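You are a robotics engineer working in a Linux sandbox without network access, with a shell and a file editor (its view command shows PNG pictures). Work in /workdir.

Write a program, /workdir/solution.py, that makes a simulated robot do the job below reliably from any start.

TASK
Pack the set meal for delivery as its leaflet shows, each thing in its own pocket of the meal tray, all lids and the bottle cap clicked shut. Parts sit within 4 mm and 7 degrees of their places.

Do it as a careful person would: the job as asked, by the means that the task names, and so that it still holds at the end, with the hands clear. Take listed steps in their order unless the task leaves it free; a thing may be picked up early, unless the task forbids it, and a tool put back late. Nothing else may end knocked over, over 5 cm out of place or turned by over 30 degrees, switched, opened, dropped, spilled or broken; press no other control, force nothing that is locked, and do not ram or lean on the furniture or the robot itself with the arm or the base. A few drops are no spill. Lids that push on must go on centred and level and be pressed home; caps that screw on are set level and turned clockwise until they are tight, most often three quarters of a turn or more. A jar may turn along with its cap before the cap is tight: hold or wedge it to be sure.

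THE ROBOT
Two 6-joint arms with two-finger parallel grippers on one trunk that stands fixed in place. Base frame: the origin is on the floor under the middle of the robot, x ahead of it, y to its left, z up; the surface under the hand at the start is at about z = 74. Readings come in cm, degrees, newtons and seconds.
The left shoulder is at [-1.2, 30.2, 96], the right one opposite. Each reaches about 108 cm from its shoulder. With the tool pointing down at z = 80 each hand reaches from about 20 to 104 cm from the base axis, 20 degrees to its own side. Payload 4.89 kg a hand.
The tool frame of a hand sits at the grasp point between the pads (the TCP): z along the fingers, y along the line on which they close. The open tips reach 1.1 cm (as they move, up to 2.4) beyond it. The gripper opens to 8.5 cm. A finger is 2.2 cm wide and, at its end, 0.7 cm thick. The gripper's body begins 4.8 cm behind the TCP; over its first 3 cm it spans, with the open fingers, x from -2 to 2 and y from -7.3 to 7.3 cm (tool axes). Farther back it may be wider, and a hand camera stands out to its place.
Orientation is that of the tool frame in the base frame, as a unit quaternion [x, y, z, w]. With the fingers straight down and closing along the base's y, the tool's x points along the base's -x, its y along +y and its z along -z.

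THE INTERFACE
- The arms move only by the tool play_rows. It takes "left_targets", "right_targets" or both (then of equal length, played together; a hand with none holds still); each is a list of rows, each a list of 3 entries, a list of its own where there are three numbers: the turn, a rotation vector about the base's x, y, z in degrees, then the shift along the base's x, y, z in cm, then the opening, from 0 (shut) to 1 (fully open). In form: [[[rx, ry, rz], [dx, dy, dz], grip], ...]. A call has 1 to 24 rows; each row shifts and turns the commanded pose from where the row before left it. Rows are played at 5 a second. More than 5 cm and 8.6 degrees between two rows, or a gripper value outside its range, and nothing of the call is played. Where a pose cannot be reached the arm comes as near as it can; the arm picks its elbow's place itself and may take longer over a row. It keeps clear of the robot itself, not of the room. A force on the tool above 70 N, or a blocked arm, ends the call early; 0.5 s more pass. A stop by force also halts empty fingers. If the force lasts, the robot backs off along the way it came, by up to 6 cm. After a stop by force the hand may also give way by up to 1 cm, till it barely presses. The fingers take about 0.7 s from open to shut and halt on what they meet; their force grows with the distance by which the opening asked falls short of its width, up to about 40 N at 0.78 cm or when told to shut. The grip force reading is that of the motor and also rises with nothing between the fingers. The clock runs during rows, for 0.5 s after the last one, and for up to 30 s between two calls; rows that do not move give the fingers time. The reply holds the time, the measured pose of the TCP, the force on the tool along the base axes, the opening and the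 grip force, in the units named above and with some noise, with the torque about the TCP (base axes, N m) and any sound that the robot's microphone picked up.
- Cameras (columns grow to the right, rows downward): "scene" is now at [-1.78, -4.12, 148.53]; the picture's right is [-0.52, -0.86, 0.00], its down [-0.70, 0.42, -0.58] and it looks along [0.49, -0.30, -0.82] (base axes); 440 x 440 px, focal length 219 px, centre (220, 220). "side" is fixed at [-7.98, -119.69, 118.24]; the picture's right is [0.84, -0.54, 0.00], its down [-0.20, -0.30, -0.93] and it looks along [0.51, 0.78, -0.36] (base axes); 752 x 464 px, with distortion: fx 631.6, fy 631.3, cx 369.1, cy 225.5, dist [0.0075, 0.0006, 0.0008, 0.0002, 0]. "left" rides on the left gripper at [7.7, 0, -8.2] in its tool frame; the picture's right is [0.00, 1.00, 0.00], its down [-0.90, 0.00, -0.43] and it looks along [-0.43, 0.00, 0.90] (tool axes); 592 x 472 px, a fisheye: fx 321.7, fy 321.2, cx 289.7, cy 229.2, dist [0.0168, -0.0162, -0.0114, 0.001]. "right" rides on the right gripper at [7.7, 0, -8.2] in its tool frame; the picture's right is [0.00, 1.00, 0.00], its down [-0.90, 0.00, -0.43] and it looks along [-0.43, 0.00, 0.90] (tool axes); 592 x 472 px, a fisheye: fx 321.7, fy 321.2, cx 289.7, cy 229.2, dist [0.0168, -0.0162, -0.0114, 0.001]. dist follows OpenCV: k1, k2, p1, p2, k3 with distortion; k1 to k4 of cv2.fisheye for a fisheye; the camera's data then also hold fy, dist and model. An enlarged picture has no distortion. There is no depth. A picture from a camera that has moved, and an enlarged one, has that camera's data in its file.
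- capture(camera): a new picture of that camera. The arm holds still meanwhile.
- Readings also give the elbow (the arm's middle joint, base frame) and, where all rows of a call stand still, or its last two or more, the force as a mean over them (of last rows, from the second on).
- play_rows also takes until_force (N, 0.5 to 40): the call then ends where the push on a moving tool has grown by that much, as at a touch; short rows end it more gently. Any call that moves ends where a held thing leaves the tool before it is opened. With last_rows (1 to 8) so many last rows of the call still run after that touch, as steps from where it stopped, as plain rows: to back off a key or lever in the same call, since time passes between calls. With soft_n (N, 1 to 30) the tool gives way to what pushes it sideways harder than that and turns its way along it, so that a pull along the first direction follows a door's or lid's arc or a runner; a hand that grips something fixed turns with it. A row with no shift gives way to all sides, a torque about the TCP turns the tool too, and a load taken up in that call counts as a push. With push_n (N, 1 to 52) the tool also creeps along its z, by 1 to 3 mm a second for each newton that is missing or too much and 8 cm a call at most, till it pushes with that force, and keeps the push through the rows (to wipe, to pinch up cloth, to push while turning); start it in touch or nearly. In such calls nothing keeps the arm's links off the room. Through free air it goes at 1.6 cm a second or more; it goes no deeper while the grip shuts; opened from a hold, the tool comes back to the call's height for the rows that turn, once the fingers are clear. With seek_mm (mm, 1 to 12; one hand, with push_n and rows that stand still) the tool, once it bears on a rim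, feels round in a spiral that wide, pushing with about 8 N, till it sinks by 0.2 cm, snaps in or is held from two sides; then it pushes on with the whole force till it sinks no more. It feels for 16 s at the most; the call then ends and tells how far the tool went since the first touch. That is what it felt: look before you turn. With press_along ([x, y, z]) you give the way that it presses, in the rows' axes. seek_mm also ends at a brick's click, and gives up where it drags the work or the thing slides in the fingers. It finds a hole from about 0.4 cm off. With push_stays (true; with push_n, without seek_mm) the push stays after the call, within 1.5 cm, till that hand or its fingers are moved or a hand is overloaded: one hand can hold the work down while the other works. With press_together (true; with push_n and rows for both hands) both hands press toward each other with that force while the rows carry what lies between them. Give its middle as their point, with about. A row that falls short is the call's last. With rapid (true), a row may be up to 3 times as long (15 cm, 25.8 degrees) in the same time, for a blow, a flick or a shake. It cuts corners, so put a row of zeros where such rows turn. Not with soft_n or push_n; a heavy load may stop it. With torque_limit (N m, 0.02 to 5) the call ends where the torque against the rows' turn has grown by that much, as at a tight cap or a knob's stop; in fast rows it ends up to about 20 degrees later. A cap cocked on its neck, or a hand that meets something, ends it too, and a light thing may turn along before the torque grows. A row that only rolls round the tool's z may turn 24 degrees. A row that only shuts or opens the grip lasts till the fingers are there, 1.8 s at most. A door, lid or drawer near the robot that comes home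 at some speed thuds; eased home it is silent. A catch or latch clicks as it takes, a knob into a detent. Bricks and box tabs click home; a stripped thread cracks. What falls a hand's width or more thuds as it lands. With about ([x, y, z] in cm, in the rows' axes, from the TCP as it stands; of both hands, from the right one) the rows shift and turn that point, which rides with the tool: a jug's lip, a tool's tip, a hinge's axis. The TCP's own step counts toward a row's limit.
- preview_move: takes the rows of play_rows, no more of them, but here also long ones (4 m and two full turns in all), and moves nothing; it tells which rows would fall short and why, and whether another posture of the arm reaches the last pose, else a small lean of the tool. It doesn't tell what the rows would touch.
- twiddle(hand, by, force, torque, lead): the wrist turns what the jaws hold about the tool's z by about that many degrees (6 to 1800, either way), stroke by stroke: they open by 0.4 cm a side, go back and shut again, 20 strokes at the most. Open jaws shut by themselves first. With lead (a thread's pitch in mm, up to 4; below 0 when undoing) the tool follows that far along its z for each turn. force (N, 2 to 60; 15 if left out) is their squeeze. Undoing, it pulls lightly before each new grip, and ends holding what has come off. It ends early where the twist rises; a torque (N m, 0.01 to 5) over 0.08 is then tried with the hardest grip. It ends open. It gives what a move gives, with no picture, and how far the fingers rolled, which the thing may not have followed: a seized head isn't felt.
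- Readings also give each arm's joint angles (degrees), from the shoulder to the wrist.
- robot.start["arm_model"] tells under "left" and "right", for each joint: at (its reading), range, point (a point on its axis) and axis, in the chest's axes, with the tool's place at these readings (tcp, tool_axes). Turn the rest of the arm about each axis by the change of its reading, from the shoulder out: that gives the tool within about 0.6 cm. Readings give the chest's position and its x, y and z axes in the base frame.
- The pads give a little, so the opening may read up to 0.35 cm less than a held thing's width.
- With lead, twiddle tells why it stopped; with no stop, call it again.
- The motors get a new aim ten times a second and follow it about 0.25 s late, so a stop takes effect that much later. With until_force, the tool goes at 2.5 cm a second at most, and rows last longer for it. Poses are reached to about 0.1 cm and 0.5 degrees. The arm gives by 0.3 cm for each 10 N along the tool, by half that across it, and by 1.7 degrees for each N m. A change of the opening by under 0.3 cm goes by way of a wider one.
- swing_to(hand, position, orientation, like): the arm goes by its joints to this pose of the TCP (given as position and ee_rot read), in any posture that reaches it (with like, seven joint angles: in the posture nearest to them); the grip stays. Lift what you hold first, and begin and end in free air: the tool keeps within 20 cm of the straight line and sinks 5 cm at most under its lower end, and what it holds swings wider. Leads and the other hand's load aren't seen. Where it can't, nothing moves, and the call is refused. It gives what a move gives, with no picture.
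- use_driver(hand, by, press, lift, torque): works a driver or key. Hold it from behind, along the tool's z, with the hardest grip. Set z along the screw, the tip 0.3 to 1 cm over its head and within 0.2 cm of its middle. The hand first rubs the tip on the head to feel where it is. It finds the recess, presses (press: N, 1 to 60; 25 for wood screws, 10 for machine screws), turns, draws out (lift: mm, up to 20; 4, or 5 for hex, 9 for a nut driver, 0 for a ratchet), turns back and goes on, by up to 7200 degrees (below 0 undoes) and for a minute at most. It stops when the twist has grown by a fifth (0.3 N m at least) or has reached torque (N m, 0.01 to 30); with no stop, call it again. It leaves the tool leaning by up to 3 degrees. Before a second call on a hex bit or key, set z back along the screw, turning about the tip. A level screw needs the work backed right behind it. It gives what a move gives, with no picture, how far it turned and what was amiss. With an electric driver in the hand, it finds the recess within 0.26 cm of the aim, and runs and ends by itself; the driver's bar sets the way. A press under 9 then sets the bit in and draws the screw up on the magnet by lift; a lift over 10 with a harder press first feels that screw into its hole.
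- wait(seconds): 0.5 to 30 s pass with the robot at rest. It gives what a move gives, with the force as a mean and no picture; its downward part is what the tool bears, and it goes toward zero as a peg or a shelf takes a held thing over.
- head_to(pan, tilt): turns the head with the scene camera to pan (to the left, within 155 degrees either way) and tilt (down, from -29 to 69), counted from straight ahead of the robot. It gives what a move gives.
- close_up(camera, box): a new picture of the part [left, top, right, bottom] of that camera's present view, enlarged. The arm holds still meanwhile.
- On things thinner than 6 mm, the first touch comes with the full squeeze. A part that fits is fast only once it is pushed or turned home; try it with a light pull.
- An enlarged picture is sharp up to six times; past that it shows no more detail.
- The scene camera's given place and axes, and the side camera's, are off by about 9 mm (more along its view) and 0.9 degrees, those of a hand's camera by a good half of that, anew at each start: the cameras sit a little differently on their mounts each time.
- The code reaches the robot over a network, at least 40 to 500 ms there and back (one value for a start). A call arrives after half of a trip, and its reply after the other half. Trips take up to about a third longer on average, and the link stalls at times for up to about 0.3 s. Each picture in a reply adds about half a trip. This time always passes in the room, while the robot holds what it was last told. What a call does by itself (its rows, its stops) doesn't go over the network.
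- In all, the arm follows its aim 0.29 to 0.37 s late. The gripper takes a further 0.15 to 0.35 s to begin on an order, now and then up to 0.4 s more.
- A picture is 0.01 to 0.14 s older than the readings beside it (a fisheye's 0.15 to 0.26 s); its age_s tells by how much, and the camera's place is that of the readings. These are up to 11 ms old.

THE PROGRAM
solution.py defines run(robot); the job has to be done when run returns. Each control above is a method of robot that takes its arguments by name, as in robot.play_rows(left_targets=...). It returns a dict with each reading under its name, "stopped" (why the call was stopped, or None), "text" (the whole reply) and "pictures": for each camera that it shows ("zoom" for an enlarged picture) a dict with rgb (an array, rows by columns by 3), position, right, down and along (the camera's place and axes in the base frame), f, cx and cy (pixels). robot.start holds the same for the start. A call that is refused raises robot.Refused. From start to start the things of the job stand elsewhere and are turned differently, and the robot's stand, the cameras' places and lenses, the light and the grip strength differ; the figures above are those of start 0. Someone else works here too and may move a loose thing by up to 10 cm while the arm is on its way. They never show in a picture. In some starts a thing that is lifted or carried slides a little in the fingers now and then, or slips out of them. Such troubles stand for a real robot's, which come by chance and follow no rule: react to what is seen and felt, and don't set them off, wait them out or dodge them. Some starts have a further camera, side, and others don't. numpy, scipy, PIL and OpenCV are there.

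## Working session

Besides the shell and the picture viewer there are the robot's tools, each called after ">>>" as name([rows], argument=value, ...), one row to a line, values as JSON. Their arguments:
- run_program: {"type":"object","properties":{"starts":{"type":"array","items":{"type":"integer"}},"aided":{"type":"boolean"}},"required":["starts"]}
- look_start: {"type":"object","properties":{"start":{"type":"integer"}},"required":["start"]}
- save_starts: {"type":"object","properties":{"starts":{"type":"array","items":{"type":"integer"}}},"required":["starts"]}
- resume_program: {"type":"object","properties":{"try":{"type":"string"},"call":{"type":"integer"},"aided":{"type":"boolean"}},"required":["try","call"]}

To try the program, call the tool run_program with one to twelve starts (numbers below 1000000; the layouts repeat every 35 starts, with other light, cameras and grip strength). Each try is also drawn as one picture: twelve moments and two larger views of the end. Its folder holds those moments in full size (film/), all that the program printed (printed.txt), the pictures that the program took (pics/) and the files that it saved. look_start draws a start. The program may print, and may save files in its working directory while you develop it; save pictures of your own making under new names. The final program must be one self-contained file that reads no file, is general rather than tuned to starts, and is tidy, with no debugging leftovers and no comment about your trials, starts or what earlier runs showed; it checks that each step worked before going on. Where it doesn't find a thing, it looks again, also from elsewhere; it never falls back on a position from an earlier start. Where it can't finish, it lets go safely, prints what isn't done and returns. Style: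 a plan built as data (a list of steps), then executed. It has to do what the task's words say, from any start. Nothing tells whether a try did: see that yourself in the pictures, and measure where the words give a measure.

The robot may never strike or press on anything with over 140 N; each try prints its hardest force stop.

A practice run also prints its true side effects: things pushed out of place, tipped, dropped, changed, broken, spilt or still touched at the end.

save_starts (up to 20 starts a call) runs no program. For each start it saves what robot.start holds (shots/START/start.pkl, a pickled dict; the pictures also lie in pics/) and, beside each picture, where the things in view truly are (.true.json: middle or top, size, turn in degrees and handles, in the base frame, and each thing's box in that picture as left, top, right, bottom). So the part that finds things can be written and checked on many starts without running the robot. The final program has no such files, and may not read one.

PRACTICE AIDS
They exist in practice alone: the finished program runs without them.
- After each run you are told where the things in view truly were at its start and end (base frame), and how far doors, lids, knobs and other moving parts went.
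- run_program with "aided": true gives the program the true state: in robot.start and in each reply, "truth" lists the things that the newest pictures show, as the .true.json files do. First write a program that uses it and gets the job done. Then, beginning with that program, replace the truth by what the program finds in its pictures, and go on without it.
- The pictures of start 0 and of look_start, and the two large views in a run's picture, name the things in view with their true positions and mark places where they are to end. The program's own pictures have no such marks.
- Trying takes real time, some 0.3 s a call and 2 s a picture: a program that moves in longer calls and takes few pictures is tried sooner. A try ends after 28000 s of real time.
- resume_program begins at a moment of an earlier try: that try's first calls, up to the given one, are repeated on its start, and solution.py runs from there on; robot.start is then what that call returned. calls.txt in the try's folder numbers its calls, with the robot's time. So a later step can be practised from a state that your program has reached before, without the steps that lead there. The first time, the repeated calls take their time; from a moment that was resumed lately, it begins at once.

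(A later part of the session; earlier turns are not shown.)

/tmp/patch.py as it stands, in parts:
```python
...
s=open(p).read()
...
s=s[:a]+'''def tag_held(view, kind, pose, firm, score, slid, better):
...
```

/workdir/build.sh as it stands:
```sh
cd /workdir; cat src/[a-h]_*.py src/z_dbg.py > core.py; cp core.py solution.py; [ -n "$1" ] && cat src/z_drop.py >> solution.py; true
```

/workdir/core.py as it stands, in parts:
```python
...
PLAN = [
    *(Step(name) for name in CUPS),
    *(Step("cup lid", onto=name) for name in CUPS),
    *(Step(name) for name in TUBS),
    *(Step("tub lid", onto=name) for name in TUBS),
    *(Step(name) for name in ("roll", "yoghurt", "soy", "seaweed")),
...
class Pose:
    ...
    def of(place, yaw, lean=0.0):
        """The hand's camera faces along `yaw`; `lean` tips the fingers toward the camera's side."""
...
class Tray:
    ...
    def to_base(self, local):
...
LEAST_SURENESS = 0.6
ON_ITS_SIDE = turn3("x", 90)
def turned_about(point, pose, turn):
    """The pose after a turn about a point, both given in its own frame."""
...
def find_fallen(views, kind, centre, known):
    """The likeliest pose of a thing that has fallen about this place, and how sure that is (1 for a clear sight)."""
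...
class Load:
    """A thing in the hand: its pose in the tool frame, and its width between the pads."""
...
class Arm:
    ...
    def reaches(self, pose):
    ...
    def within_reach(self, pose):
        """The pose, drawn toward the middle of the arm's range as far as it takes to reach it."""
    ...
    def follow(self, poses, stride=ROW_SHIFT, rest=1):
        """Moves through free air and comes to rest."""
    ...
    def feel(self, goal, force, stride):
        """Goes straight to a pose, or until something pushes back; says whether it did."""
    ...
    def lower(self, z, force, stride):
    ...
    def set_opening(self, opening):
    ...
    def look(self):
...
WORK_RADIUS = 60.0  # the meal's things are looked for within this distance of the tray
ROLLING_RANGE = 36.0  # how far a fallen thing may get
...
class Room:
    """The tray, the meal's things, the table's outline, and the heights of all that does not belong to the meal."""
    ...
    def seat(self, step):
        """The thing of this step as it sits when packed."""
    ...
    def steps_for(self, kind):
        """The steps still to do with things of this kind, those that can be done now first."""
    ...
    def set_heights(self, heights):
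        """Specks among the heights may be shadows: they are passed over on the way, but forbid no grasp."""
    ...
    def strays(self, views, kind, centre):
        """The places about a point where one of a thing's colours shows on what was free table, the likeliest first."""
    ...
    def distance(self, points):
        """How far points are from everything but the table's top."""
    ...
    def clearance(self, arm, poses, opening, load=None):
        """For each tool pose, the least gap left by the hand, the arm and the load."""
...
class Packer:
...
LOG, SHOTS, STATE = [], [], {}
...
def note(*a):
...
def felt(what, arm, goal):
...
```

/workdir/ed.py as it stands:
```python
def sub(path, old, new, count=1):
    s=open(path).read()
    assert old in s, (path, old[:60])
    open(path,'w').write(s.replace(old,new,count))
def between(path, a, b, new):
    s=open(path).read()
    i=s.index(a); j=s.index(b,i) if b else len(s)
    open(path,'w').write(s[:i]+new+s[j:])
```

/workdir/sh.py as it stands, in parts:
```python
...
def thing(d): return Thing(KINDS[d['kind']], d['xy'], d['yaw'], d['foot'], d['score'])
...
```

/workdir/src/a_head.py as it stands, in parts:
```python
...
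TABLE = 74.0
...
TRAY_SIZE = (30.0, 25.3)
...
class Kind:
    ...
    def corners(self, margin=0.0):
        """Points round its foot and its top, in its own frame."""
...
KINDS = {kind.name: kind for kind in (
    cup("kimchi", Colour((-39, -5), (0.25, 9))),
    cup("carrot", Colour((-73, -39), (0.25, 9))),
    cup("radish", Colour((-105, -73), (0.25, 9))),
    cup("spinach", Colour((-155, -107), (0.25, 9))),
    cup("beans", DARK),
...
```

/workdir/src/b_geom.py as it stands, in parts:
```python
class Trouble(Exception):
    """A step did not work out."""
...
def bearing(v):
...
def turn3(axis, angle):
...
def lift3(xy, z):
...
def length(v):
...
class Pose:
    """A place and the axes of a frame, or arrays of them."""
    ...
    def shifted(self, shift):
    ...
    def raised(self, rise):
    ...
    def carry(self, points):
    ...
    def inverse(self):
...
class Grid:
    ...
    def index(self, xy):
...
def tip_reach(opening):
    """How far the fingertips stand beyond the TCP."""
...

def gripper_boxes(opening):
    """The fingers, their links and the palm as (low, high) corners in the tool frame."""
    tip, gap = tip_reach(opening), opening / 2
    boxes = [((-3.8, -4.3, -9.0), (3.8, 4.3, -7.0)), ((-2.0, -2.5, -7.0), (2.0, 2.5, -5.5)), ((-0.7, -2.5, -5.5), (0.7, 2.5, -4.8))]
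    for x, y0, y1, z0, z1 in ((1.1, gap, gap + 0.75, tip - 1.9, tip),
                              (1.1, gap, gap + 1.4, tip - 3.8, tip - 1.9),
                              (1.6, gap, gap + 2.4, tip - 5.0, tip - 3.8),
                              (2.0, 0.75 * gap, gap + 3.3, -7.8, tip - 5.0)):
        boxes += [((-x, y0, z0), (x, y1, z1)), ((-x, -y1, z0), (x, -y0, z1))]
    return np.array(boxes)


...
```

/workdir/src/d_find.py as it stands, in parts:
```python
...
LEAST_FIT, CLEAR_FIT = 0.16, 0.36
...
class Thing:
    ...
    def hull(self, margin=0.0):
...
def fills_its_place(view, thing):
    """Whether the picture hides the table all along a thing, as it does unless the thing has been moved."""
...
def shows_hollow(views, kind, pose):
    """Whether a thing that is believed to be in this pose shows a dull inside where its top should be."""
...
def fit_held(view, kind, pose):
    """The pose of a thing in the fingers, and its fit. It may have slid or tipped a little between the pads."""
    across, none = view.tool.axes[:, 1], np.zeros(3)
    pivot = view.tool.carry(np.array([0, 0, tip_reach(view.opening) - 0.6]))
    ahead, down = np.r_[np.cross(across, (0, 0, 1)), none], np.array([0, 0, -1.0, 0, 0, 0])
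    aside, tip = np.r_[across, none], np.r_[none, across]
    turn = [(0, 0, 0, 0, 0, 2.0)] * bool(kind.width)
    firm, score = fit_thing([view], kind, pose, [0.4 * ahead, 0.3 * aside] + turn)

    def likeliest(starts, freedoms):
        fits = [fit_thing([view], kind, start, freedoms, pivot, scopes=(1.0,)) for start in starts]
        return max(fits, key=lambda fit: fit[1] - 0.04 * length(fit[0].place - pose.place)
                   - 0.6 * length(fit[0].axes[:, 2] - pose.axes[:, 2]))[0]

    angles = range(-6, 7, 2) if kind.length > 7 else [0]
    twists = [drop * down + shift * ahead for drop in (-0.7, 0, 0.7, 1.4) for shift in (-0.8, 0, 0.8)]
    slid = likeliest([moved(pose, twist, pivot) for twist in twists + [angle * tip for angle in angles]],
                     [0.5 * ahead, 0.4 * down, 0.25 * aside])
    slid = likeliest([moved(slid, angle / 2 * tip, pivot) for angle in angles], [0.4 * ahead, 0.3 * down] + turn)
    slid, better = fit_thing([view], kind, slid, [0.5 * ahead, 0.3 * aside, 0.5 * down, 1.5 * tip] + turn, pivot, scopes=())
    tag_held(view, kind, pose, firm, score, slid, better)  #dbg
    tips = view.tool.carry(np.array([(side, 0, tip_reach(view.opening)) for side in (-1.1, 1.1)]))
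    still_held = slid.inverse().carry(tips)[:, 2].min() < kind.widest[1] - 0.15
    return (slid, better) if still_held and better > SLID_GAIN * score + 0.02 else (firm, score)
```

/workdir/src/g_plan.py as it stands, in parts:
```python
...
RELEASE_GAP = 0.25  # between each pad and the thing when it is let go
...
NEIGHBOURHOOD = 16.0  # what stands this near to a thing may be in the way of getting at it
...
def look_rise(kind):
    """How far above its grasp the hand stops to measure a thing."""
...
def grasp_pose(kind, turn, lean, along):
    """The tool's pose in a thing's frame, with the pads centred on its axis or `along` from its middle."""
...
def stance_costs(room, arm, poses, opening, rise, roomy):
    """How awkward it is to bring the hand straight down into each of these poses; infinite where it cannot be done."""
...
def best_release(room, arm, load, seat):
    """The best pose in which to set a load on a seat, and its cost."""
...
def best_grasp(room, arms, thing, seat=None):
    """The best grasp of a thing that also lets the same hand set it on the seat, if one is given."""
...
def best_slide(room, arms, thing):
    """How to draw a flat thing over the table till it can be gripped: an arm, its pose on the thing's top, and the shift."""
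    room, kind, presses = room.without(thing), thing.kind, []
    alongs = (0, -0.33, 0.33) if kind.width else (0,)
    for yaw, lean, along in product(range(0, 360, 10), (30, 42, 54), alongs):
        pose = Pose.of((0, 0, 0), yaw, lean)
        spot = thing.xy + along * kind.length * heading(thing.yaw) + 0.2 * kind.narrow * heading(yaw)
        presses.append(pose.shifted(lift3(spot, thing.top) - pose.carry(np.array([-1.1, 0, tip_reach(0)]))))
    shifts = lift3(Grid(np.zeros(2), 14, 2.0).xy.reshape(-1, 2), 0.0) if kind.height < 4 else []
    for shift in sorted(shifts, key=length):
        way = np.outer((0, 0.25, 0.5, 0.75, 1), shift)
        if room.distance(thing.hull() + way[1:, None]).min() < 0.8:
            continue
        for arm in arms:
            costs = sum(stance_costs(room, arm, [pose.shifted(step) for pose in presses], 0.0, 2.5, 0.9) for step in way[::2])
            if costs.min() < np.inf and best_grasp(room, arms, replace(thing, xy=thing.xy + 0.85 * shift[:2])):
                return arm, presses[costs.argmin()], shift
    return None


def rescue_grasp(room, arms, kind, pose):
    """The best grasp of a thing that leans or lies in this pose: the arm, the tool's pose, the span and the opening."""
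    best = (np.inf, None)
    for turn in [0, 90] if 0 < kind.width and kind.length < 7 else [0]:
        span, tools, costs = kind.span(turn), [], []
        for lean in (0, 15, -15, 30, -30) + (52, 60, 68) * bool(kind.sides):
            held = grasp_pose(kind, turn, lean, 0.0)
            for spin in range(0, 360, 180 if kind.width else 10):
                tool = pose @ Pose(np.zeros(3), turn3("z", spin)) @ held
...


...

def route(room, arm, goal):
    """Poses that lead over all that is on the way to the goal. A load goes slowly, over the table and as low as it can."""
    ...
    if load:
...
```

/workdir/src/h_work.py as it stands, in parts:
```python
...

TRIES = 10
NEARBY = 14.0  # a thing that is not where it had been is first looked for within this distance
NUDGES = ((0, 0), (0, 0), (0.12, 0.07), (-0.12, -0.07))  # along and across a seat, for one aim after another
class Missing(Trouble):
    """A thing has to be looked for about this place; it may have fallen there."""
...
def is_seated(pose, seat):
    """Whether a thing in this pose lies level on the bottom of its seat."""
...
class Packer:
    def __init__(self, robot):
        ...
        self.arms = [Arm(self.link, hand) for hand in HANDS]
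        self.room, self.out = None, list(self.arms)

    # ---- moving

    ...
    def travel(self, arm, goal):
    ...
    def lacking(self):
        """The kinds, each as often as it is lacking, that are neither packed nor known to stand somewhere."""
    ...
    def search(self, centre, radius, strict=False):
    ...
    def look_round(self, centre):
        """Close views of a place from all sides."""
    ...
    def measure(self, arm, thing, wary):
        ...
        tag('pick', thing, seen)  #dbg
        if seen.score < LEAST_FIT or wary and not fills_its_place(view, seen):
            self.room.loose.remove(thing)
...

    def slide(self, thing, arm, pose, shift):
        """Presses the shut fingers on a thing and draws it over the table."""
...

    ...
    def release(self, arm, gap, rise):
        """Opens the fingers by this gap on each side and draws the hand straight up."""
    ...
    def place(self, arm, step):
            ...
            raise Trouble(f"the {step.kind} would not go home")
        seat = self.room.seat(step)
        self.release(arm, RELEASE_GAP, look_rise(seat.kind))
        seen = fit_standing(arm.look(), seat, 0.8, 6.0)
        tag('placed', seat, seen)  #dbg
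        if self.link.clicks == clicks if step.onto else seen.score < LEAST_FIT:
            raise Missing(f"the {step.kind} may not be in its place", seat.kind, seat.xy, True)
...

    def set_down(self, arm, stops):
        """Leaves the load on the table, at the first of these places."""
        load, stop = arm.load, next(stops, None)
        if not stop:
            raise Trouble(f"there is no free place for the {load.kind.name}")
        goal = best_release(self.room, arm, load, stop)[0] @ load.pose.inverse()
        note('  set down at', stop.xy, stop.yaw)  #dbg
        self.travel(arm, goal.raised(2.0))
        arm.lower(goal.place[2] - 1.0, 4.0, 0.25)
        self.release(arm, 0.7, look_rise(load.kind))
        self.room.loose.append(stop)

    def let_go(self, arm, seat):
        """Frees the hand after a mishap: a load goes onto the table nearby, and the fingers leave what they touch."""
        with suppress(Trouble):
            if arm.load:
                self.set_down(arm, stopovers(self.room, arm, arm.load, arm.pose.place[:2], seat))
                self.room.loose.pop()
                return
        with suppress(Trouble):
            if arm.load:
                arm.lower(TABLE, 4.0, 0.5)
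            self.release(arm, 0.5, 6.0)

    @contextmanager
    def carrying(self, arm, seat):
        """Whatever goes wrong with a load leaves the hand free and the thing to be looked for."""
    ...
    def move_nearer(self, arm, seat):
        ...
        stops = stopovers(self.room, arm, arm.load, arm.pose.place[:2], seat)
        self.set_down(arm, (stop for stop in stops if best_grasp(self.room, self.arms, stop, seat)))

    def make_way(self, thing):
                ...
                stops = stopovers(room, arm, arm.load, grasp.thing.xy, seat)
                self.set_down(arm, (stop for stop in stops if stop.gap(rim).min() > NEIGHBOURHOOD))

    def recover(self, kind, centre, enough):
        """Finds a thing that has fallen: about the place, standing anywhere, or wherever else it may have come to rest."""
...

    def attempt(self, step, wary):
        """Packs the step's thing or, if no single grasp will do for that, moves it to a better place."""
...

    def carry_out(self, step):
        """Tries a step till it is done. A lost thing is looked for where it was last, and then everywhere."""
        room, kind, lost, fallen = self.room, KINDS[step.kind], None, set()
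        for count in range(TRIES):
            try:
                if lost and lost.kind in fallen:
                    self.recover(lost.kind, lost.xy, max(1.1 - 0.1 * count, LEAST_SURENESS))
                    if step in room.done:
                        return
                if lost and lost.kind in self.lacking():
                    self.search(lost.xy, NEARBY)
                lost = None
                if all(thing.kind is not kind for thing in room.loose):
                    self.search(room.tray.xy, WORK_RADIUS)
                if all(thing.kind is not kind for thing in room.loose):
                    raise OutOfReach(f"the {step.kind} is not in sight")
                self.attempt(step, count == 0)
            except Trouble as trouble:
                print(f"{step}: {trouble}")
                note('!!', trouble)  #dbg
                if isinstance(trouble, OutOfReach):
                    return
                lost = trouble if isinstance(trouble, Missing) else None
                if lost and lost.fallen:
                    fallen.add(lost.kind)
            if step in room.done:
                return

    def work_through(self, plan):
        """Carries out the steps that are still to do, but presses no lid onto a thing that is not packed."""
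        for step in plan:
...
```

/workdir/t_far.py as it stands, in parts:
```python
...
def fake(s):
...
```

```bash
cd /workdir && python - <<'E'
from ed import *
between('src/g_plan.py','def rescue_grasp','def route','''def off_the_floor(tool, span, floor):
    """The tool's pose, drawn along the edge of its fingertips as far as it takes to keep their corners over a floor."""
    lack = floor + 0.1 - tool.carry(fingertips(span))[:, 2].min()
    return tool.shifted(tool.axes[:, 0] * np.clip(lack / tool.axes[2, 0], -1, 1)) if lack > 0 and abs(tool.lean) > 10 else tool


def rescue_grasp(room, arms, kind, pose):
    """The best grasp for standing up a thing that leans or lies: an arm, the tool's pose, the load and the opening.

    What stands on its head is gripped as if it lay, so that it gets a quarter turn.
    """
    best, floor = (np.inf, None), pose.carry(kind.corners())[:, 2].min()
    turns = [np.eye(3)] if pose.axes[2, 2] > -0.7 else turn3("z", range(0, 360, 20)) @ ON_ITS_SIDE
    stands = [turned_about(kind.middle, pose, turn) @ Pose(np.zeros(3), spin)
              for turn in turns for spin in turn3("z", range(0, 360, 180 if kind.width or len(turns) > 1 else 10))]
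    for turn in [0, 90] if 0 < kind.width and kind.length < 7 else [0]:
        span, options = kind.span(turn), []
        for lean in (0, 15, -15, 30, -30) + (52, 60, 68) * bool(kind.sides):
            held = grasp_pose(kind, turn, lean, 0.0)
            for stand in stands:
                tool = off_the_floor(stand @ held, span, floor) if lean > 45 else stand @ held
                roll = np.degrees(np.arcsin(abs(tool.axes[2, 1])))
                if roll < 35 and -42 < tool.lean < 64:
                    options += [(stand, tool.raised(rise), 0.02 * abs(lean) + 0.03 * abs(tool.lean) + 0.08 * roll + 6 * rise / kind.height)
                                for rise in (0.0, 0.25, 0.5) + (1.0,) * (kind.height > 3)]
        for arm, (gap, extra) in product([arm for arm in arms if arm.calibrated and options], ((0.9, 0.0), (0.5, 1.0))):
            _, tools, costs = zip(*options)
            total = stance_costs(room, arm, tools, span + 2 * gap, 5.0, 0.25) + costs + extra
            if total.min() < best[0]:
                stand, tool, _ = options[total.argmin()]
                best = (total.min(), (arm, tool, Load(kind, tool.inverse() @ stand, span), span + 2 * gap))
    return best[1]


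def as_it_rests(kind, pose):
    """A kind and a pose by which a thing that lies, or stands on its head, can be moved without being turned over."""
    if abs(pose.axes[2, 2]) > 0.7:
        return kind, turned_about(kind.middle, pose, turn3("x", 180 * (pose.axes[2, 2] < 0)))
    high = kind.narrow
    lying = replace(kind, length=kind.height, width=kind.length, height=high, hold=0.2 * high, widest=(0.3 * high, 0.7 * high))
    return lying, Pose(pose.carry(kind.middle) - lying.middle, turn3("z", bearing(pose.axes[:2, 2])))


def stopovers(room, arm, load, origin, seat):
    """The load as it can be left at free places on the table, those on the way from origin to seat first."""
    kind = load.kind
    spots = room.grid.xy[::2, ::2][room.depth[::2, ::2] > 5]
    spots = spots[room.distance(lift3(spots, TABLE + 0.5)) > kind.narrow / 2 + 2.5]
    for xy in spots[np.argsort(1.2 * length(spots - origin) + length(spots - seat.xy))][:500]:
        for yaw in range(0, 180, 30 if kind.width else 180):
            stop = Thing(kind, xy, float(yaw), TABLE)
            rim = stop.hull()
            if room.distance(rim).min() > 2.5 and room.depth[room.grid.index(rim[:, :2])].min() > 3:
                stand, cost = best_release(room, arm, load, stop)
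                if cost < 2.0:
                    yield replace(stop, yaw=float(bearing(stand.axes[:2, 0])))


''')
sub('src/b_geom.py','''def gripper_boxes(''','''def fingertips(opening):
    """The two corners of the edge in which the fingers end, midway between the pads, in the tool frame."""
    return np.array([(side, 0, tip_reach(opening)) for side in (-1.1, 1.1)])


def gripper_boxes(''')
sub('src/d_find.py','''    tips = view.tool.carry(np.array([(side, 0, tip_reach(view.opening)) for side in (-1.1, 1.1)]))
    still_held = slid.inverse().carry(tips)[:, 2].min()''','''    still_held = (slid.inverse() @ view.tool).carry(fingertips(view.opening))[:, 2].min()''')
sub('src/g_plan.py','pose.carry(np.array([-1.1, 0, tip_reach(0)]))','pose.carry(fingertips(0)[0])')

H='src/h_work.py'
sub(H,'TRIES = 10\n','TRIES, STEP_TIME = 10, 900.0  # a step is given up after so many tries or seconds\n')
sub(H,'''        self.room, self.out = None, list(self.arms)
''','''        self.room, self.out = None, list(self.arms)
        self.falls = {}  # for each kind, where one last fell
''')
between(H,'''        if seen.score < LEAST_FIT or wary and''','''    def slide(''','''        shift, upturned = length(seen.xy - thing.xy), shows_hollow([view], thing.kind, seen.pose)
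        if seen.score < LEAST_FIT or upturned or (wary or shift > 1.0) and not fills_its_place(view, seen):
            self.room.loose.remove(thing)
            raise Missing(f"the {thing.kind.name} was not standing where it had been", thing.kind, thing.xy)
        thing.xy, thing.yaw = seen.xy, seen.yaw
        return shift

''')
sub(H,'''        seat = self.room.seat(step)
        self.release(arm, RELEASE_GAP''','''        seat, deep = self.room.seat(step), arm.pose.place[2] < goal.place[2] + 0.25
        self.release(arm, RELEASE_GAP''')
sub(H,'''        if self.link.clicks == clicks if step.onto else seen.score < LEAST_FIT:''','''        if not (self.link.clicks > clicks if step.onto else deep and seen.score > LEAST_FIT):''')
between(H,'''    def set_down(''','''    @contextmanager''','''    def set_down(self, arm, stops):
        """Leaves the load on the table, at the first of these places, and returns it as it then stands."""
        load, stop = arm.load, next(stops, None)
        if not stop:
            raise Trouble(f"there is no free place for the {load.kind.name}")
        goal = stop.pose @ load.pose.inverse()
        note('  set down at', stop.xy, stop.yaw)  #dbg
        self.travel(arm, goal.raised(2.0))
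        arm.lower(goal.place[2] - 1.0, 4.0, 0.25)
        felt('set down', arm, goal)  #dbg
        self.release(arm, 0.7, look_rise(load.kind))
        return stop

    def let_go(self, arm, seat):
        """Frees the hand after a mishap: a load goes onto the table nearby, and the fingers leave what they touch."""
        with suppress(Trouble):
            if arm.load:
                self.set_down(arm, stopovers(self.room, arm, arm.load, arm.pose.place[:2], seat))
                return
        with suppress(Trouble):
            if arm.load:
                arm.lower(TABLE, 4.0, 0.5)
            self.release(arm, 0.5, 6.0)

''')
sub(H,'''        self.set_down(arm, (stop for stop in stops if best_grasp(self.room, self.arms, stop, seat)))''',
'''        self.room.loose.append(self.set_down(arm, (stop for stop in stops if best_grasp(self.room, self.arms, stop, seat))))''')
sub(H,'''                self.set_down(arm, (stop for stop in stops if stop.gap(rim).min() > NEIGHBOURHOOD))''',
'''                room.loose.append(self.set_down(arm, (stop for stop in stops if stop.gap(rim).min() > NEIGHBOURHOOD)))''')
between(H,'''    def recover(''','''    def attempt(''','''    def locate(self, kind, centre, enough):
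        """The pose of a thing that has fallen, or None. It is looked for about the place, then wherever it may have got to."""
        room, known, sights = self.room, list(self.room.loose), []

        def examine(place):
            sights.append(find_fallen(self.look_round(place), kind, place, known + room.packed))
            return sights[-1][1] > enough

        if not examine(centre) and not (sights[0][1] > LEAST_SURENESS and examine(sights[0][0].place[:2])):
            views = self.search(centre, ROLLING_RANGE, strict=True)
            standing, room.loose = [thing.xy for thing in room.loose if thing.kind is kind and thing not in known], known
            note('  strays', [s.round(1).tolist() for s in standing + room.strays(views, kind, centre)])  #dbg
            halves = room.tray.to_base(np.outer((-0.25, 0.25), (TRAY_SIZE[0], 0)))
            places = room.strays(views, kind, centre)[:3] + [half for half in halves if length(half - centre) < 25]
            any(examine(place) for place in standing + sorted(places, key=lambda place: length(place - centre)))
        pose, sureness = max(sights, key=lambda sight: sight[1])
        return pose if sureness > LEAST_SURENESS else None

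    def rescue(self, kind, pose, seat):
        """Stands a fallen thing on the table, or brings it one move nearer to that; returns where it is then."""
        room, arms = self.room, self.arms
        grasp = rescue_grasp(room, arms, kind, pose) or rescue_grasp(room, arms, *as_it_rests(kind, pose))
        if not grasp:
            raise Missing(f"the {kind.name} has fallen where it cannot be gripped", kind, pose.place[:2], True)
        arm, goal, load, opening = grasp
        note('  rescue', arm.hand, goal.place, 'yaw %.0f lean %.0f roll %.2f' % (goal.yaw, goal.lean, goal.axes[2, 1]), load.span, opening, 'AS IT RESTS' * (load.kind is not kind))  #dbg

        def useful(stop):
            rest = stop.pose @ (goal @ load.pose).inverse() @ pose
            return best_grasp(room, arms, stop, seat) if rest.axes[2, 2] > 0.9 else rescue_grasp(room, arms, kind, rest)

        above = goal.shifted(-look_rise(kind) * goal.axes[:, 2])
        self.travel(arm, arm.within_reach(above.raised(3.0)))
        arm.opening = opening
        arm.follow([above], rest=4)
        arm.look()  #dbg
        if arm.feel(goal, 5.0, 0.3):
            arm.follow([arm.pose.raised(0.1)])
        arm.set_opening(0.0)
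        felt('rescued w %.2f' % arm.width, arm, goal)  #dbg
        with self.carrying(arm, seat):
            if abs(arm.width - load.span) > 0.6:
                raise Trouble(f"the fallen {kind.name} was not gripped")
            arm.load = Load(load.kind, arm.pose.inverse() @ goal @ load.pose, arm.width)
            arm.follow([arm.pose.raised(2.5)], 0.8, 0)
            arm.look()  #dbg
            return self.set_down(arm, filter(useful, stopovers(room, arm, arm.load, arm.pose.place[:2], seat))).xy

    def recover(self, kind, centre, enough):
        """Finds a thing that has fallen, and moves it till it is seen to stand on the table or to sit in its place."""
        room, step = self.room, self.room.steps_for(kind)[0]
        for _ in range(5):
            pose = self.locate(kind, centre, enough)
            if not pose:
                return
            if is_seated(pose, room.seat(step)):
                return room.done.append(step)
            if pose.axes[2, 2] > np.cos(np.radians(8)) and pose.place[2] < TABLE + 0.5 and room.tray.gap(pose.place[:2]) > 0:
                return room.loose.append(Thing(kind, pose.place[:2], float(bearing(pose.axes[:2, 0])), TABLE))
            centre, enough = self.rescue(kind, pose, room.seat(step)), LEAST_SURENESS

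''')
between(H,'''    def carry_out(''','''    def work_through(''','''    def carry_out(self, step):
        """Tries a step till it is done. A lost thing is looked for where it was last, and then everywhere."""
        room, kind, lost = self.room, KINDS[step.kind], None
        deadline = self.link.reading["time_s"] + STEP_TIME
        for count in range(TRIES):
            try:
                if lost and (lost.fallen or count > 1):
                    self.recover(lost.kind, lost.xy, max(1.0 - 0.1 * count, LEAST_SURENESS))
                    if step in room.done:
                        return
                if lost and lost.kind in self.lacking():
                    self.search(lost.xy, NEARBY)
                lost = None
                if all(thing.kind is not kind for thing in room.loose):
                    self.search(room.tray.xy, WORK_RADIUS)
                if all(thing.kind is not kind for thing in room.loose):
                    raise Missing(f"the {step.kind} is not in sight", kind, self.falls.get(kind, room.tray.xy), True)
                self.attempt(step, count == 0)
            except Trouble as trouble:
                print(f"{step}: {trouble}")
                note('!!', trouble)  #dbg
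                if isinstance(trouble, OutOfReach):
                    return
                lost = trouble if isinstance(trouble, Missing) else None
                if lost and lost.fallen:
                    self.falls[lost.kind] = lost.xy
            if step in room.done or self.link.reading["time_s"] > deadline:
                return

''')
E
sh build.sh; python lint.py; cat t_resc.py; cat t_far.py | head -30; cat src/z_lid.py
```

```text
undefined set()
unused []
from t_route import *
R=Room(Tray(np.array([60.,-40]),0,75.6)); R.depth[:]=20; R.set_heights(np.zeros_like(R.heights)); A=list(fake(0).values())
for a in A: a.calibrated=True
for name in ('yoghurt','soy','seaweed'):
  k=KINDS[name]
  for xy in ((60,-10),(85,-10)):
    o=[]
    for yaw in range(0,360,45):
        ax=turn3('z',yaw)@ON_ITS_SIDE; pose=Pose(lift3(np.array(xy,float),74+(k.width or k.length)/2)-ax@(0,0,k.height/2),ax)
        try:
            arm,g,span,op=rescue_grasp(R,A,k,pose); L=Load(k,g.inverse()@pose,span)
            seat=R.seat(Step(name)); stop=next((s for s in stopovers(R,arm,L,g.place[:2],seat) if best_grasp(R,A,s,seat)),None)
            o.append('%s l%.0f s%.1f %s'%(arm.hand[0],g.lean,span,stop and round(length(stop.xy-xy))))
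        except Trouble as e: o.append('--')
    print(name,xy,o)
from dev import *
class R: pass
def fake(s):
    r=R(); r.start=pickle.load(open(f'shots/{s%35}/start.pkl','rb')); l=Link(r); return {h:Arm(l,h) for h in HANDS}
if __name__=='__main__':
    from t_find import NM
    A=fake(0); a=A['right']; print(a.base,a.upper,a.fore,a.wrist_step,a.tool_length,a.offset)
    items=[]
    for s in range(20):
        for t in truth(s):
            if t['name'] in NM:
                k=KINDS[NM[t['name']]]; items.append((s,k,np.array(t['centre'][:2]),t['yaw']+(90 if k.name=='seaweed' else 0)))
    for s,d in sets():
        F=pickle.load(open(d+'/found.pkl','rb'))
        for x in [x for x in F if x.kind.name=='tub lid'][:2]: items.append((s,x.kind,x.xy,x.yaw))
    for s,k,xy,yaw in sorted(items,key=lambda i:i[0]):
        r=min(length(xy-a.base[:2]) for a in A.values())
        if r<91: continue
        o=''
        for al in (0,15,30):
            best=None
            for lean in (0,10,20,30,35,40,45,50,55):
                room=-99
                for a in A.values():
                  for y0 in ((yaw,yaw+180) if k.width else range(0,360,15)):
                    for sg in (-1,1):
                      for off in ((0,k.length/2-1.5,1.5-k.length/2) if k.width else (0,)):
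                        P=Pose.of([0,0,0],y0+sg*al,lean)
                        tip=lift3(xy+off*heading(y0),74+k.hold+1.1*np.sin(np.radians(lean)))
                        P.place=tip-tip_reach(k.width or k.length)*P.axes[:,2]


# practice only
_wt, _insert = Packer.work_through, Packer.insert
def work_through(self, plan):
    _wt(self, [s for s in PLAN if s.kind in TUBS + ('tub lid',)])
    self.room.done[:] = list(PLAN)
Packer.work_through = work_through
TESTS = dict(n=0, seen=set())
def insert(self, arm, step, goal):
    if step.kind != 'tub lid' or step in TESTS['seen']: return _insert(self, arm, step, goal)
    TESTS['seen'].add(step)
    kind, clicks = arm.load.kind, self.link.clicks
    for off in [(0, .22, 0), (.22, 0, 0), (0, -.22, 0), (-.22, 0, 0), (.17, .17, 0), (0, 0, 2.0), (-.17, .17, 0)]:
        g = self.aim(arm, step, off[:2])
        if not g: continue
        g = Pose(g.place, turn3('z', off[2]) @ g.axes); floor = g.place[2]
        hover = g.raised(kind.sink + 0.3)
        arm.follow([g.at_height(arm.pose.place[2]), hover], 2.0, 0); arm.settle(hover, 0.05)
        arm.lower(floor + 0.45, 4.0, 0.25)
        s0 = arm.pose.place[2] - floor; t0 = self.link.reading['time_s']; how = '-'
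        if s0 > 0.55:
            how = 'AB'[TESTS['n'] % 2]; TESTS['n'] += 1
            if how == 'A':
                arm.play([STILL] * 2, push_n=3.5, seek_mm=3.0, press_along=[0, 0, -1])
            else:
                turns = np.arange(0, 1081, 36)
                path = heading(turns) * (0.04 + 0.28 * turns / 1080)[:, None]
                for part in np.array_split(np.diff(path, axis=0, prepend=0 * path[:1]), 8):
                    arm.play([(np.zeros(3), lift3(d, 0.0)) for d in part], push_n=3.5, press_along=[0, 0, -1])
                    if arm.pose.place[2] - floor < 0.5: break
        d = arm.pose.place - g.place
        note('TEST', off, 's0 %.2f' % s0, how, 'moved', d[:2] @ turn2(self.room.tray.yaw), 'short %.2f' % d[2], 'dt %.1f' % (self.link.reading['time_s'] - t0), 'F', arm.force, 'click', self.link.clicks - clicks)
        if self.link.clicks > clicks: return True
        arm.follow([arm.pose.at_height(floor + kind.sink + 1.0)], 1.0, 0)
    return False
Packer.insert = insert
```

```bash
cd /workdir && python - <<'E'
from ed import *
sub('src/h_work.py','''                if lost and (lost.fallen or count > 1):''','''                if lost and lost.kind in self.lacking() and (lost.fallen or count > 1):''')
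E
sh build.sh; cat > t_resc.py <<'E'
from t_route import *
import time
R=Room(Tray(np.array([60.,-40]),0,75.6)); R.depth[:]=20; R.set_heights(np.zeros_like(R.heights)); A=list(fake(0).values())
for a in A: a.calibrated=True
for name,rest in (('cap',ON_ITS_SIDE),('cap',turn3('x',180)),('beans',turn3('x',85)),('soy',ON_ITS_SIDE),('yoghurt',ON_ITS_SIDE),('seaweed',ON_ITS_SIDE)):
  k=KINDS[name]
  for xy in ((60,-10),(90,-10),(60,-27.3+k.length/2+1.2)):
    o=[]; t0=time.time()
    for yaw in range(0,360,60):
        ax=turn3('z',yaw)@rest; pose=Pose(lift3(np.array(xy,float),74)-ax@k.middle,ax); pose=pose.raised(74-pose.carry(k.corners())[:,2].min())
        g=rescue_grasp(R,A,k,pose); w=''
        if not g: g=rescue_grasp(R,A,*as_it_rests(k,pose)); w='*'
        if not g: o.append('--'); continue
        arm,goal,L,op=g; seat=R.seat(R.steps_for(k)[0])
        def useful(stop):
            rest = stop.pose @ (goal @ L.pose).inverse() @ pose
            return best_grasp(R, A, stop, seat) if rest.axes[2, 2] > 0.9 else rescue_grasp(R, A, k, rest)
        stop=next(filter(useful,stopovers(R,arm,L,goal.place[:2],seat)),None)
        o.append('%s%s l%.0f/%.0f z%.2f/%.2f d%s'%(w,arm.hand[0],goal.lean,(L.pose.inverse()).lean,goal.carry(fingertips(L.span))[:,2].min()-74,L.pose.inverse().carry(fingertips(L.span))[:,2].min(),stop and round(length(stop.xy-xy))))
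    print(name,xy,' | '.join(o),'%.0fs'%(time.time()-t0),flush=True)
E
OPENBLAS_NUM_THREADS=1 timeout 550 python t_resc.py
```

```text
cap (60, -10) r l-22/68 z-0.34/-0.73 dNone | r l-22/68 z-0.34/-0.73 dNone | l l-22/68 z-0.34/-0.73 dNone | l l-22/68 z-0.34/-0.73 dNone | l l-22/68 z-0.34/-0.73 dNone | r l-22/68 z-0.34/-0.73 dNone 7s
cap (90, -10) r l-22/68 z-0.34/-0.73 dNone | r l-22/68 z-0.02/-0.73 dNone | *r l0/0 z0.35/0.35 d0 | l l60/-30 z-0.59/0.20 d2 | l l-22/68 z-0.34/-0.73 dNone | r l-22/68 z-0.34/-0.73 dNone 4s
cap (60, -25.225) r l-22/68 z-0.34/-0.73 dNone | r l-38/52 z0.57/-0.59 d4 | r l60/-30 z-0.32/0.20 d4 | l l-22/68 z-0.34/-0.73 dNone | r l60/-30 z-0.32/0.20 d4 | r l-38/52 z0.57/-0.59 d3 2s
cap (60, -10) *r l0/0 z0.20/0.20 dNone | *r l-0/0 z0.20/0.20 dNone | *r l-0/0 z0.20/0.20 dNone | *r l-0/-0 z0.20/0.20 dNone | *r l0/-0 z0.20/0.20 dNone | *r l0/0 z0.20/0.20 dNone 22s
cap (90, -10) *r l0/0 z0.20/0.20 dNone | *r l-0/0 z0.20/0.20 dNone | *r l-0/0 z0.20/0.20 dNone | *r l-0/0 z0.20/0.20 dNone | *r l0/-0 z0.20/0.20 dNone | *r l0/0 z0.20/0.20 dNone 16s
cap (60, -25.225) *l l-0/0 z0.20/0.20 dNone | *l l-0/0 z0.20/0.20 dNone | *l l0/-0 z0.20/0.20 dNone | *l l0/0 z0.20/0.20 dNone | *l l0/-0 z0.20/0.20 dNone | *l l-0/0 z0.20/0.20 dNone 13s
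beans (60, -10) r l-17/68 z0.73/1.80 d2 | r l-17/68 z0.73/1.80 d3 | l l-17/68 z0.73/1.80 d2 | l l-17/68 z0.73/1.80 d0 | l l-17/68 z0.73/1.80 d0 | r l-17/68 z0.73/1.80 d2 0s
beans (90, -10) r l-17/68 z0.73/1.80 d2 | r l-17/68 z0.86/1.80 d2 | *r l0/0 z1.18/1.02 d0 | l l55/-30 z1.23/1.80 d2 | r l-17/68 z0.73/1.80 d2 | r l-17/68 z0.73/1.80 d3 0s
beans (60, -23.55) r l-17/68 z0.73/1.80 d3 | r l55/-30 z1.73/1.84 d4 | l l-17/68 z0.73/1.80 d3 | l l-17/68 z0.73/1.80 d2 | l l-17/68 z0.73/1.80 d2 | r l-25/60 z0.86/1.80 d2 0s
soy (60, -10) r l-22/68 z-0.31/0.67 d0 | r l-22/68 z-0.31/0.67 d0 | l l-22/68 z-0.31/0.67 d0 | l l-22/68 z-0.31/0.67 d0 | l l-22/68 z-0.31/0.67 d0 | r l-22/68 z-0.31/0.67 d0 0s
soy (90, -10) r l-22/68 z-0.31/0.67 d0 | r l-22/68 z0.03/0.67 d3 | *r l0/0 z0.48/0.48 d0 | l l60/-30 z-0.25/1.60 d0 | l l-22/68 z-0.31/0.67 d0 | r l-22/68 z-0.31/0.67 d0 0s
soy (60, -24.900000000000002) r l-22/68 z-0.31/0.67 d3 | r l-30/60 z0.98/0.73 d4 | r l60/-30 z0.00/1.60 d4 | l l-22/68 z-0.31/0.67 d3 | r l60/-30 z0.00/1.60 d3 | r l-30/60 z0.98/0.73 d3 0s
yoghurt (60, -10) r l-22/68 z0.10/2.82 d2 | r l-22/68 z0.10/2.82 d2 | l l-22/68 z0.10/2.82 d0 | l l-22/68 z0.10/2.82 d0 | l l-22/68 z0.10/2.82 d0 | r l-22/68 z0.10/2.82 d2 0s
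yoghurt (90, -10) r l-22/68 z0.10/2.82 d2 | r l-22/68 z0.35/3.11 d2 | *r l0/0 z0.76/0.76 d0 | l l60/-30 z0.37/3.20 d2 | l l-22/68 z0.10/2.82 d2 | r l-22/68 z0.10/2.82 d3 0s
yoghurt (60, -24.200000000000003) r l-22/68 z0.10/2.82 d2 | r l-22/68 z1.10/2.89 d3 | r l60/-30 z0.37/3.20 d3 | l l-22/68 z0.10/2.82 d2 | l l-38/52 z0.40/3.20 d3 | r l-22/68 z1.10/2.89 d2 0s
seaweed (60, -10) r l-22/68 z-0.49/1.07 d2 | r l-22/68 z-0.49/1.07 d3 | l l-22/68 z-0.49/1.07 d0 | l l-22/68 z-0.49/1.07 d0 | l l-22/68 z-0.49/1.07 d0 | r l-22/68 z-0.49/1.07 d2 0s
seaweed (90, -10) r l-22/68 z-0.49/1.07 d2 | *r l0/0 z0.44/0.44 d0 | *r l0/0 z0.44/0.44 d0 | l l60/-30 z-0.45/2.00 d2 | l l-22/68 z-0.49/1.07 d3 | r l-22/68 z-0.49/1.07 d3 0s
seaweed (60, -23.5) r l-22/68 z-0.49/1.07 d2 | r l-38/52 z0.92/1.21 d2 | r l60/-30 z-0.45/2.00 d2 | l l-22/68 z-0.49/1.07 d2 | l l-38/52 z0.17/1.21 d2 | r l-38/52 z0.92/1.21 d2 0s/workdir/core.py:1528: RuntimeWarning: invalid value encountered in arcsin
  roll = np.degrees(np.arcsin(abs(tool.axes[2, 1])))
```

```bash
cd /workdir && python - <<'E'
from ed import *
between('src/g_plan.py','def off_the_floor','def as_it_rests','''def rescue_options(kind, pose, turn):
    """Ways to grip a thing that leans or lies: the thing's pose, the tool's, and how awkward that is."""
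    tips, floor = fingertips(kind.span(turn)), pose.carry(kind.corners())[:, 2].min() + 0.1
    if pose.axes[2, 2] > -0.7:
        spins = turn3("z", range(0, 360, 180 if kind.width else 10))
    else:  # what stands on its head is gripped as if it lay, so that it gets a quarter turn
        spins = [turn3("z", yaw) @ turn3("y", 90) @ turn3("z", spin) for yaw in range(0, 360, 20) for spin in (0, 180)]
    for lean in (0, 15, -15, 30, -30) + (52, 60, 68) * bool(kind.sides):
        held = grasp_pose(kind, turn, lean, 0.0)
        for spin, rise in product(spins, (0.0, 0.25, 0.5) + (1.0,) * (kind.height > 3)):
            stand = turned_about(kind.middle, pose, spin)
            tool = (stand @ held).raised(rise)
            roll, lack = abs(tool.axes[2, 1]), floor - tool.carry(tips)[:, 2].min()
            if roll < 0.57 and -42 < tool.lean < 64:
                if kind.sides and lack > 0 and abs(tool.lean) > 10:
                    tool = tool.shifted(tool.axes[:, 0] * np.clip(lack / tool.axes[2, 0], -1, 1))
                lowest = min(tool.carry(tips)[:, 2].min() - floor, (stand.inverse() @ tool).carry(tips)[:, 2].min(), 0)
                yield stand, tool, 0.02 * abs(lean) + 0.03 * abs(tool.lean) + 4.8 * roll + 6 * (rise / kind.height + lowest ** 2)


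def rescue_grasp(room, arms, kind, pose):
    """The best grasp for standing a fallen thing up: an arm, the tool's pose, the load and the opening; or None."""
    best = (np.inf, None)
    for turn in [0, 90] if 0 < kind.width and kind.length < 7 else [0]:
        span, options = kind.span(turn), list(rescue_options(kind, pose, turn))
        for arm, (gap, extra) in product([arm for arm in arms if arm.calibrated and options], ((0.9, 0.0), (0.5, 1.0))):
            stands, tools, costs = zip(*options)
            total = stance_costs(room, arm, tools, span + 2 * gap, 5.0, 0.25) + costs + extra
            at = total.argmin()
            if total[at] < best[0]:
                best = (total[at], (arm, tools[at], Load(kind, tools[at].inverse() @ stands[at], span), span + 2 * gap))
    return best[1]


''')
E
sh build.sh; OPENBLAS_NUM_THREADS=1 timeout 550 python t_resc.py | sed 's/ d[0-9]* |/ |/g'
```

```text
cap (60, -10) r l60/-30 z0.10/-0.20 | r l60/-30 z0.10/-0.20 | l l60/-30 z0.10/-0.20 | r l60/-30 z0.10/-0.20 | r l60/-30 z0.10/-0.20 | l l60/-30 z0.10/-0.20 d3 0s
cap (90, -10) r l60/-30 z0.10/-0.20 | r l-22/68 z0.10/-0.39 | *r l0/0 z0.35/0.35 | l l60/-30 z0.10/-0.20 | r l60/-30 z0.10/-0.20 | r l-38/52 z-0.05/-0.59 d3 0s
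cap (60, -25.225) r l-38/52 z-0.05/-0.59 | *r l0/0 z0.35/0.35 | r l60/-30 z0.10/-0.19 | r l60/-30 z0.10/-0.20 | r l60/-30 z0.10/-0.19 | *l l0/0 z0.35/0.35 d3 0s
cap (60, -10) r l60/-30 z0.05/-0.30 | r l60/-30 z0.05/-0.30 | r l60/-30 z0.05/-0.30 | r l60/-30 z0.05/-0.30 | r l60/-30 z0.05/-0.30 | r l60/-30 z0.05/-0.30 d2 1s
cap (90, -10) r l60/-30 z0.05/-0.30 | r l60/-30 z0.05/-0.30 | r l60/-30 z0.05/-0.30 | r l60/-30 z0.05/-0.30 | r l60/-30 z0.05/-0.30 | r l60/-30 z0.05/-0.30 d12 1s
cap (60, -25.225) r l60/-30 z0.05/-0.30 | r l60/-30 z0.05/-0.30 | r l60/-30 z0.05/-0.30 | r l60/-30 z0.05/-0.30 | r l60/-30 z0.05/-0.30 | r l60/-30 z0.05/-0.30 d4 0s
beans (60, -10) r l-17/68 z0.73/1.80 | r l-17/68 z0.73/1.80 | l l-17/68 z0.73/1.80 | l l-17/68 z0.73/1.80 | l l-17/68 z0.73/1.80 | r l-17/68 z0.73/1.80 d2 0s
beans (90, -10) r l-17/68 z0.73/1.80 | r l-17/68 z0.86/1.80 | *r l0/0 z1.18/1.02 | l l55/-30 z1.23/1.80 | r l-17/68 z0.73/1.80 | r l-17/68 z0.73/1.80 d3 0s
beans (60, -23.55) r l-17/68 z0.73/1.80 | r l55/-30 z1.73/1.84 | l l-17/68 z0.73/1.80 | l l-17/68 z0.73/1.80 | l l-17/68 z0.73/1.80 | r l-33/52 z1.54/1.84 d2 0s
soy (60, -10) r l-38/52 z0.10/0.93 | r l60/-30 z0.10/1.40 | r l60/-30 z0.10/1.40 | l l-38/52 z0.10/0.93 | l l-38/52 z0.10/0.93 | r l-38/52 z0.10/0.93 d2 0s
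soy (90, -10) r l-38/52 z0.10/0.93 | r l-22/68 z0.03/0.67 | *r l0/0 z0.48/0.48 | l l60/-30 z0.10/1.40 | l l-38/52 z0.10/0.93 | r l-38/52 z0.10/0.93 d3 0s
soy (60, -24.900000000000002) r l-30/60 z-0.02/0.73 | r l60/-30 z0.84/1.60 | r l60/-30 z0.75/1.60 | l l-38/52 z0.10/0.93 | l l-38/52 z0.60/1.60 | r l-30/60 z0.71/1.60 d3 0s
yoghurt (60, -10) r l-22/68 z0.10/2.82 | r l-22/68 z0.10/2.82 | l l-22/68 z0.10/2.82 | l l-22/68 z0.10/2.82 | l l-22/68 z0.10/2.82 | r l-22/68 z0.10/2.82 d2 0s
yoghurt (90, -10) r l-22/68 z0.10/2.82 | r l-22/68 z0.32/3.20 | *r l0/0 z0.76/0.76 | l l60/-30 z0.37/3.20 | l l-22/68 z0.10/2.82 | r l-22/68 z0.10/2.82 d3 0s
yoghurt (60, -24.200000000000003) r l-22/68 z0.10/2.82 | r l60/-30 z1.40/3.20 | r l60/-30 z0.37/3.20 | l l-22/68 z0.10/2.82 | l l-38/52 z0.40/3.20 | r l-38/52 z1.17/3.20 d3 0s
seaweed (60, -10) r l-38/52 z-0.08/1.21 | r l60/-30 z0.10/1.68 | l l60/-30 z0.10/1.68 | r l60/-30 z0.10/1.68 | l l-38/52 z-0.08/1.21 | r l-38/52 z-0.08/1.21 d2 0s
seaweed (90, -10) r l-38/52 z-0.08/1.21 | *r l0/0 z0.44/0.44 | *r l0/0 z0.44/0.44 | l l60/-30 z0.10/1.68 | l l-38/52 z-0.08/1.21 | r l-38/52 z-0.08/1.21 d3 0s
seaweed (60, -23.5) r l-38/52 z-0.08/1.21 | *r l0/0 z0.44/0.44 | r l60/-30 z0.10/1.68 | l l-38/52 z-0.08/1.21 | r l60/-30 z0.10/1.68 | *l l0/0 z0.44/0.44 d2 0s
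```

```bash
cd /workdir && cat > src/z_tip.py <<'E'


# practice only: tips things over on purpose, to exercise the recovery
import random as _random
_wt, _aim = Packer.work_through, Packer.aim
TIP = dict(left={'radish': 1, 'beans': 1, 'soy': 1, 'seaweed': 1, 'cap': 3}, rng=None)
def work_through(self, plan):
    _wt(self, [s for s in PLAN if s.kind in TIP['left']])
    note('DONE', [str(s) for s in self.room.done]); print(LOG[-1])
    self.room.done[:] = list(PLAN)
def aim(self, arm, step, nudge):
    if TIP['rng'] is None: TIP['rng'] = _random.Random(int(1000 * abs(self.room.tray.xy.sum())))
    if TIP['left'].get(step.kind, 0) <= 0: return _aim(self, arm, step, nudge)
    TIP['left'][step.kind] -= 1
    rng, p = TIP['rng'], arm.pose
    arm.follow([arm.within_reach(p.raised(4.0))])
    stop = next(stopovers(self.room, arm, arm.load, self.room.tray.xy, self.room.seat(step)))
    if step.kind == 'cap':
        goal = Pose.of(lift3(stop.xy, TABLE + rng.uniform(5, 9)), arm.pose.yaw, rng.choice([20, 40, 60]))
    else:
        goal = Pose.of(lift3(stop.xy, TABLE + 5.5), arm.pose.yaw, 62)
    if not arm.reaches(goal) or self.room.clearance(arm, goal, 6.0) < 0.5:
        goal = Pose.of(goal.place, bearing(stop.xy - arm.base[:2]), goal.lean)
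    self.travel(arm, arm.within_reach(goal))
    arm.load = None; arm.set_opening(min(arm.width + 2.5, 8.5)); arm.course = np.zeros(2)
    raise Trouble('DROP ' + step.kind)
Packer.work_through, Packer.aim = work_through, aim
E
cat > build.sh <<'E'
cd /workdir; cat src/[a-h]_*.py src/z_dbg.py > core.py; cp core.py solution.py; [ -n "$1" ] && cat src/z_$1.py >> solution.py; true
E
sh build.sh tip
```

```text
(no output)
```

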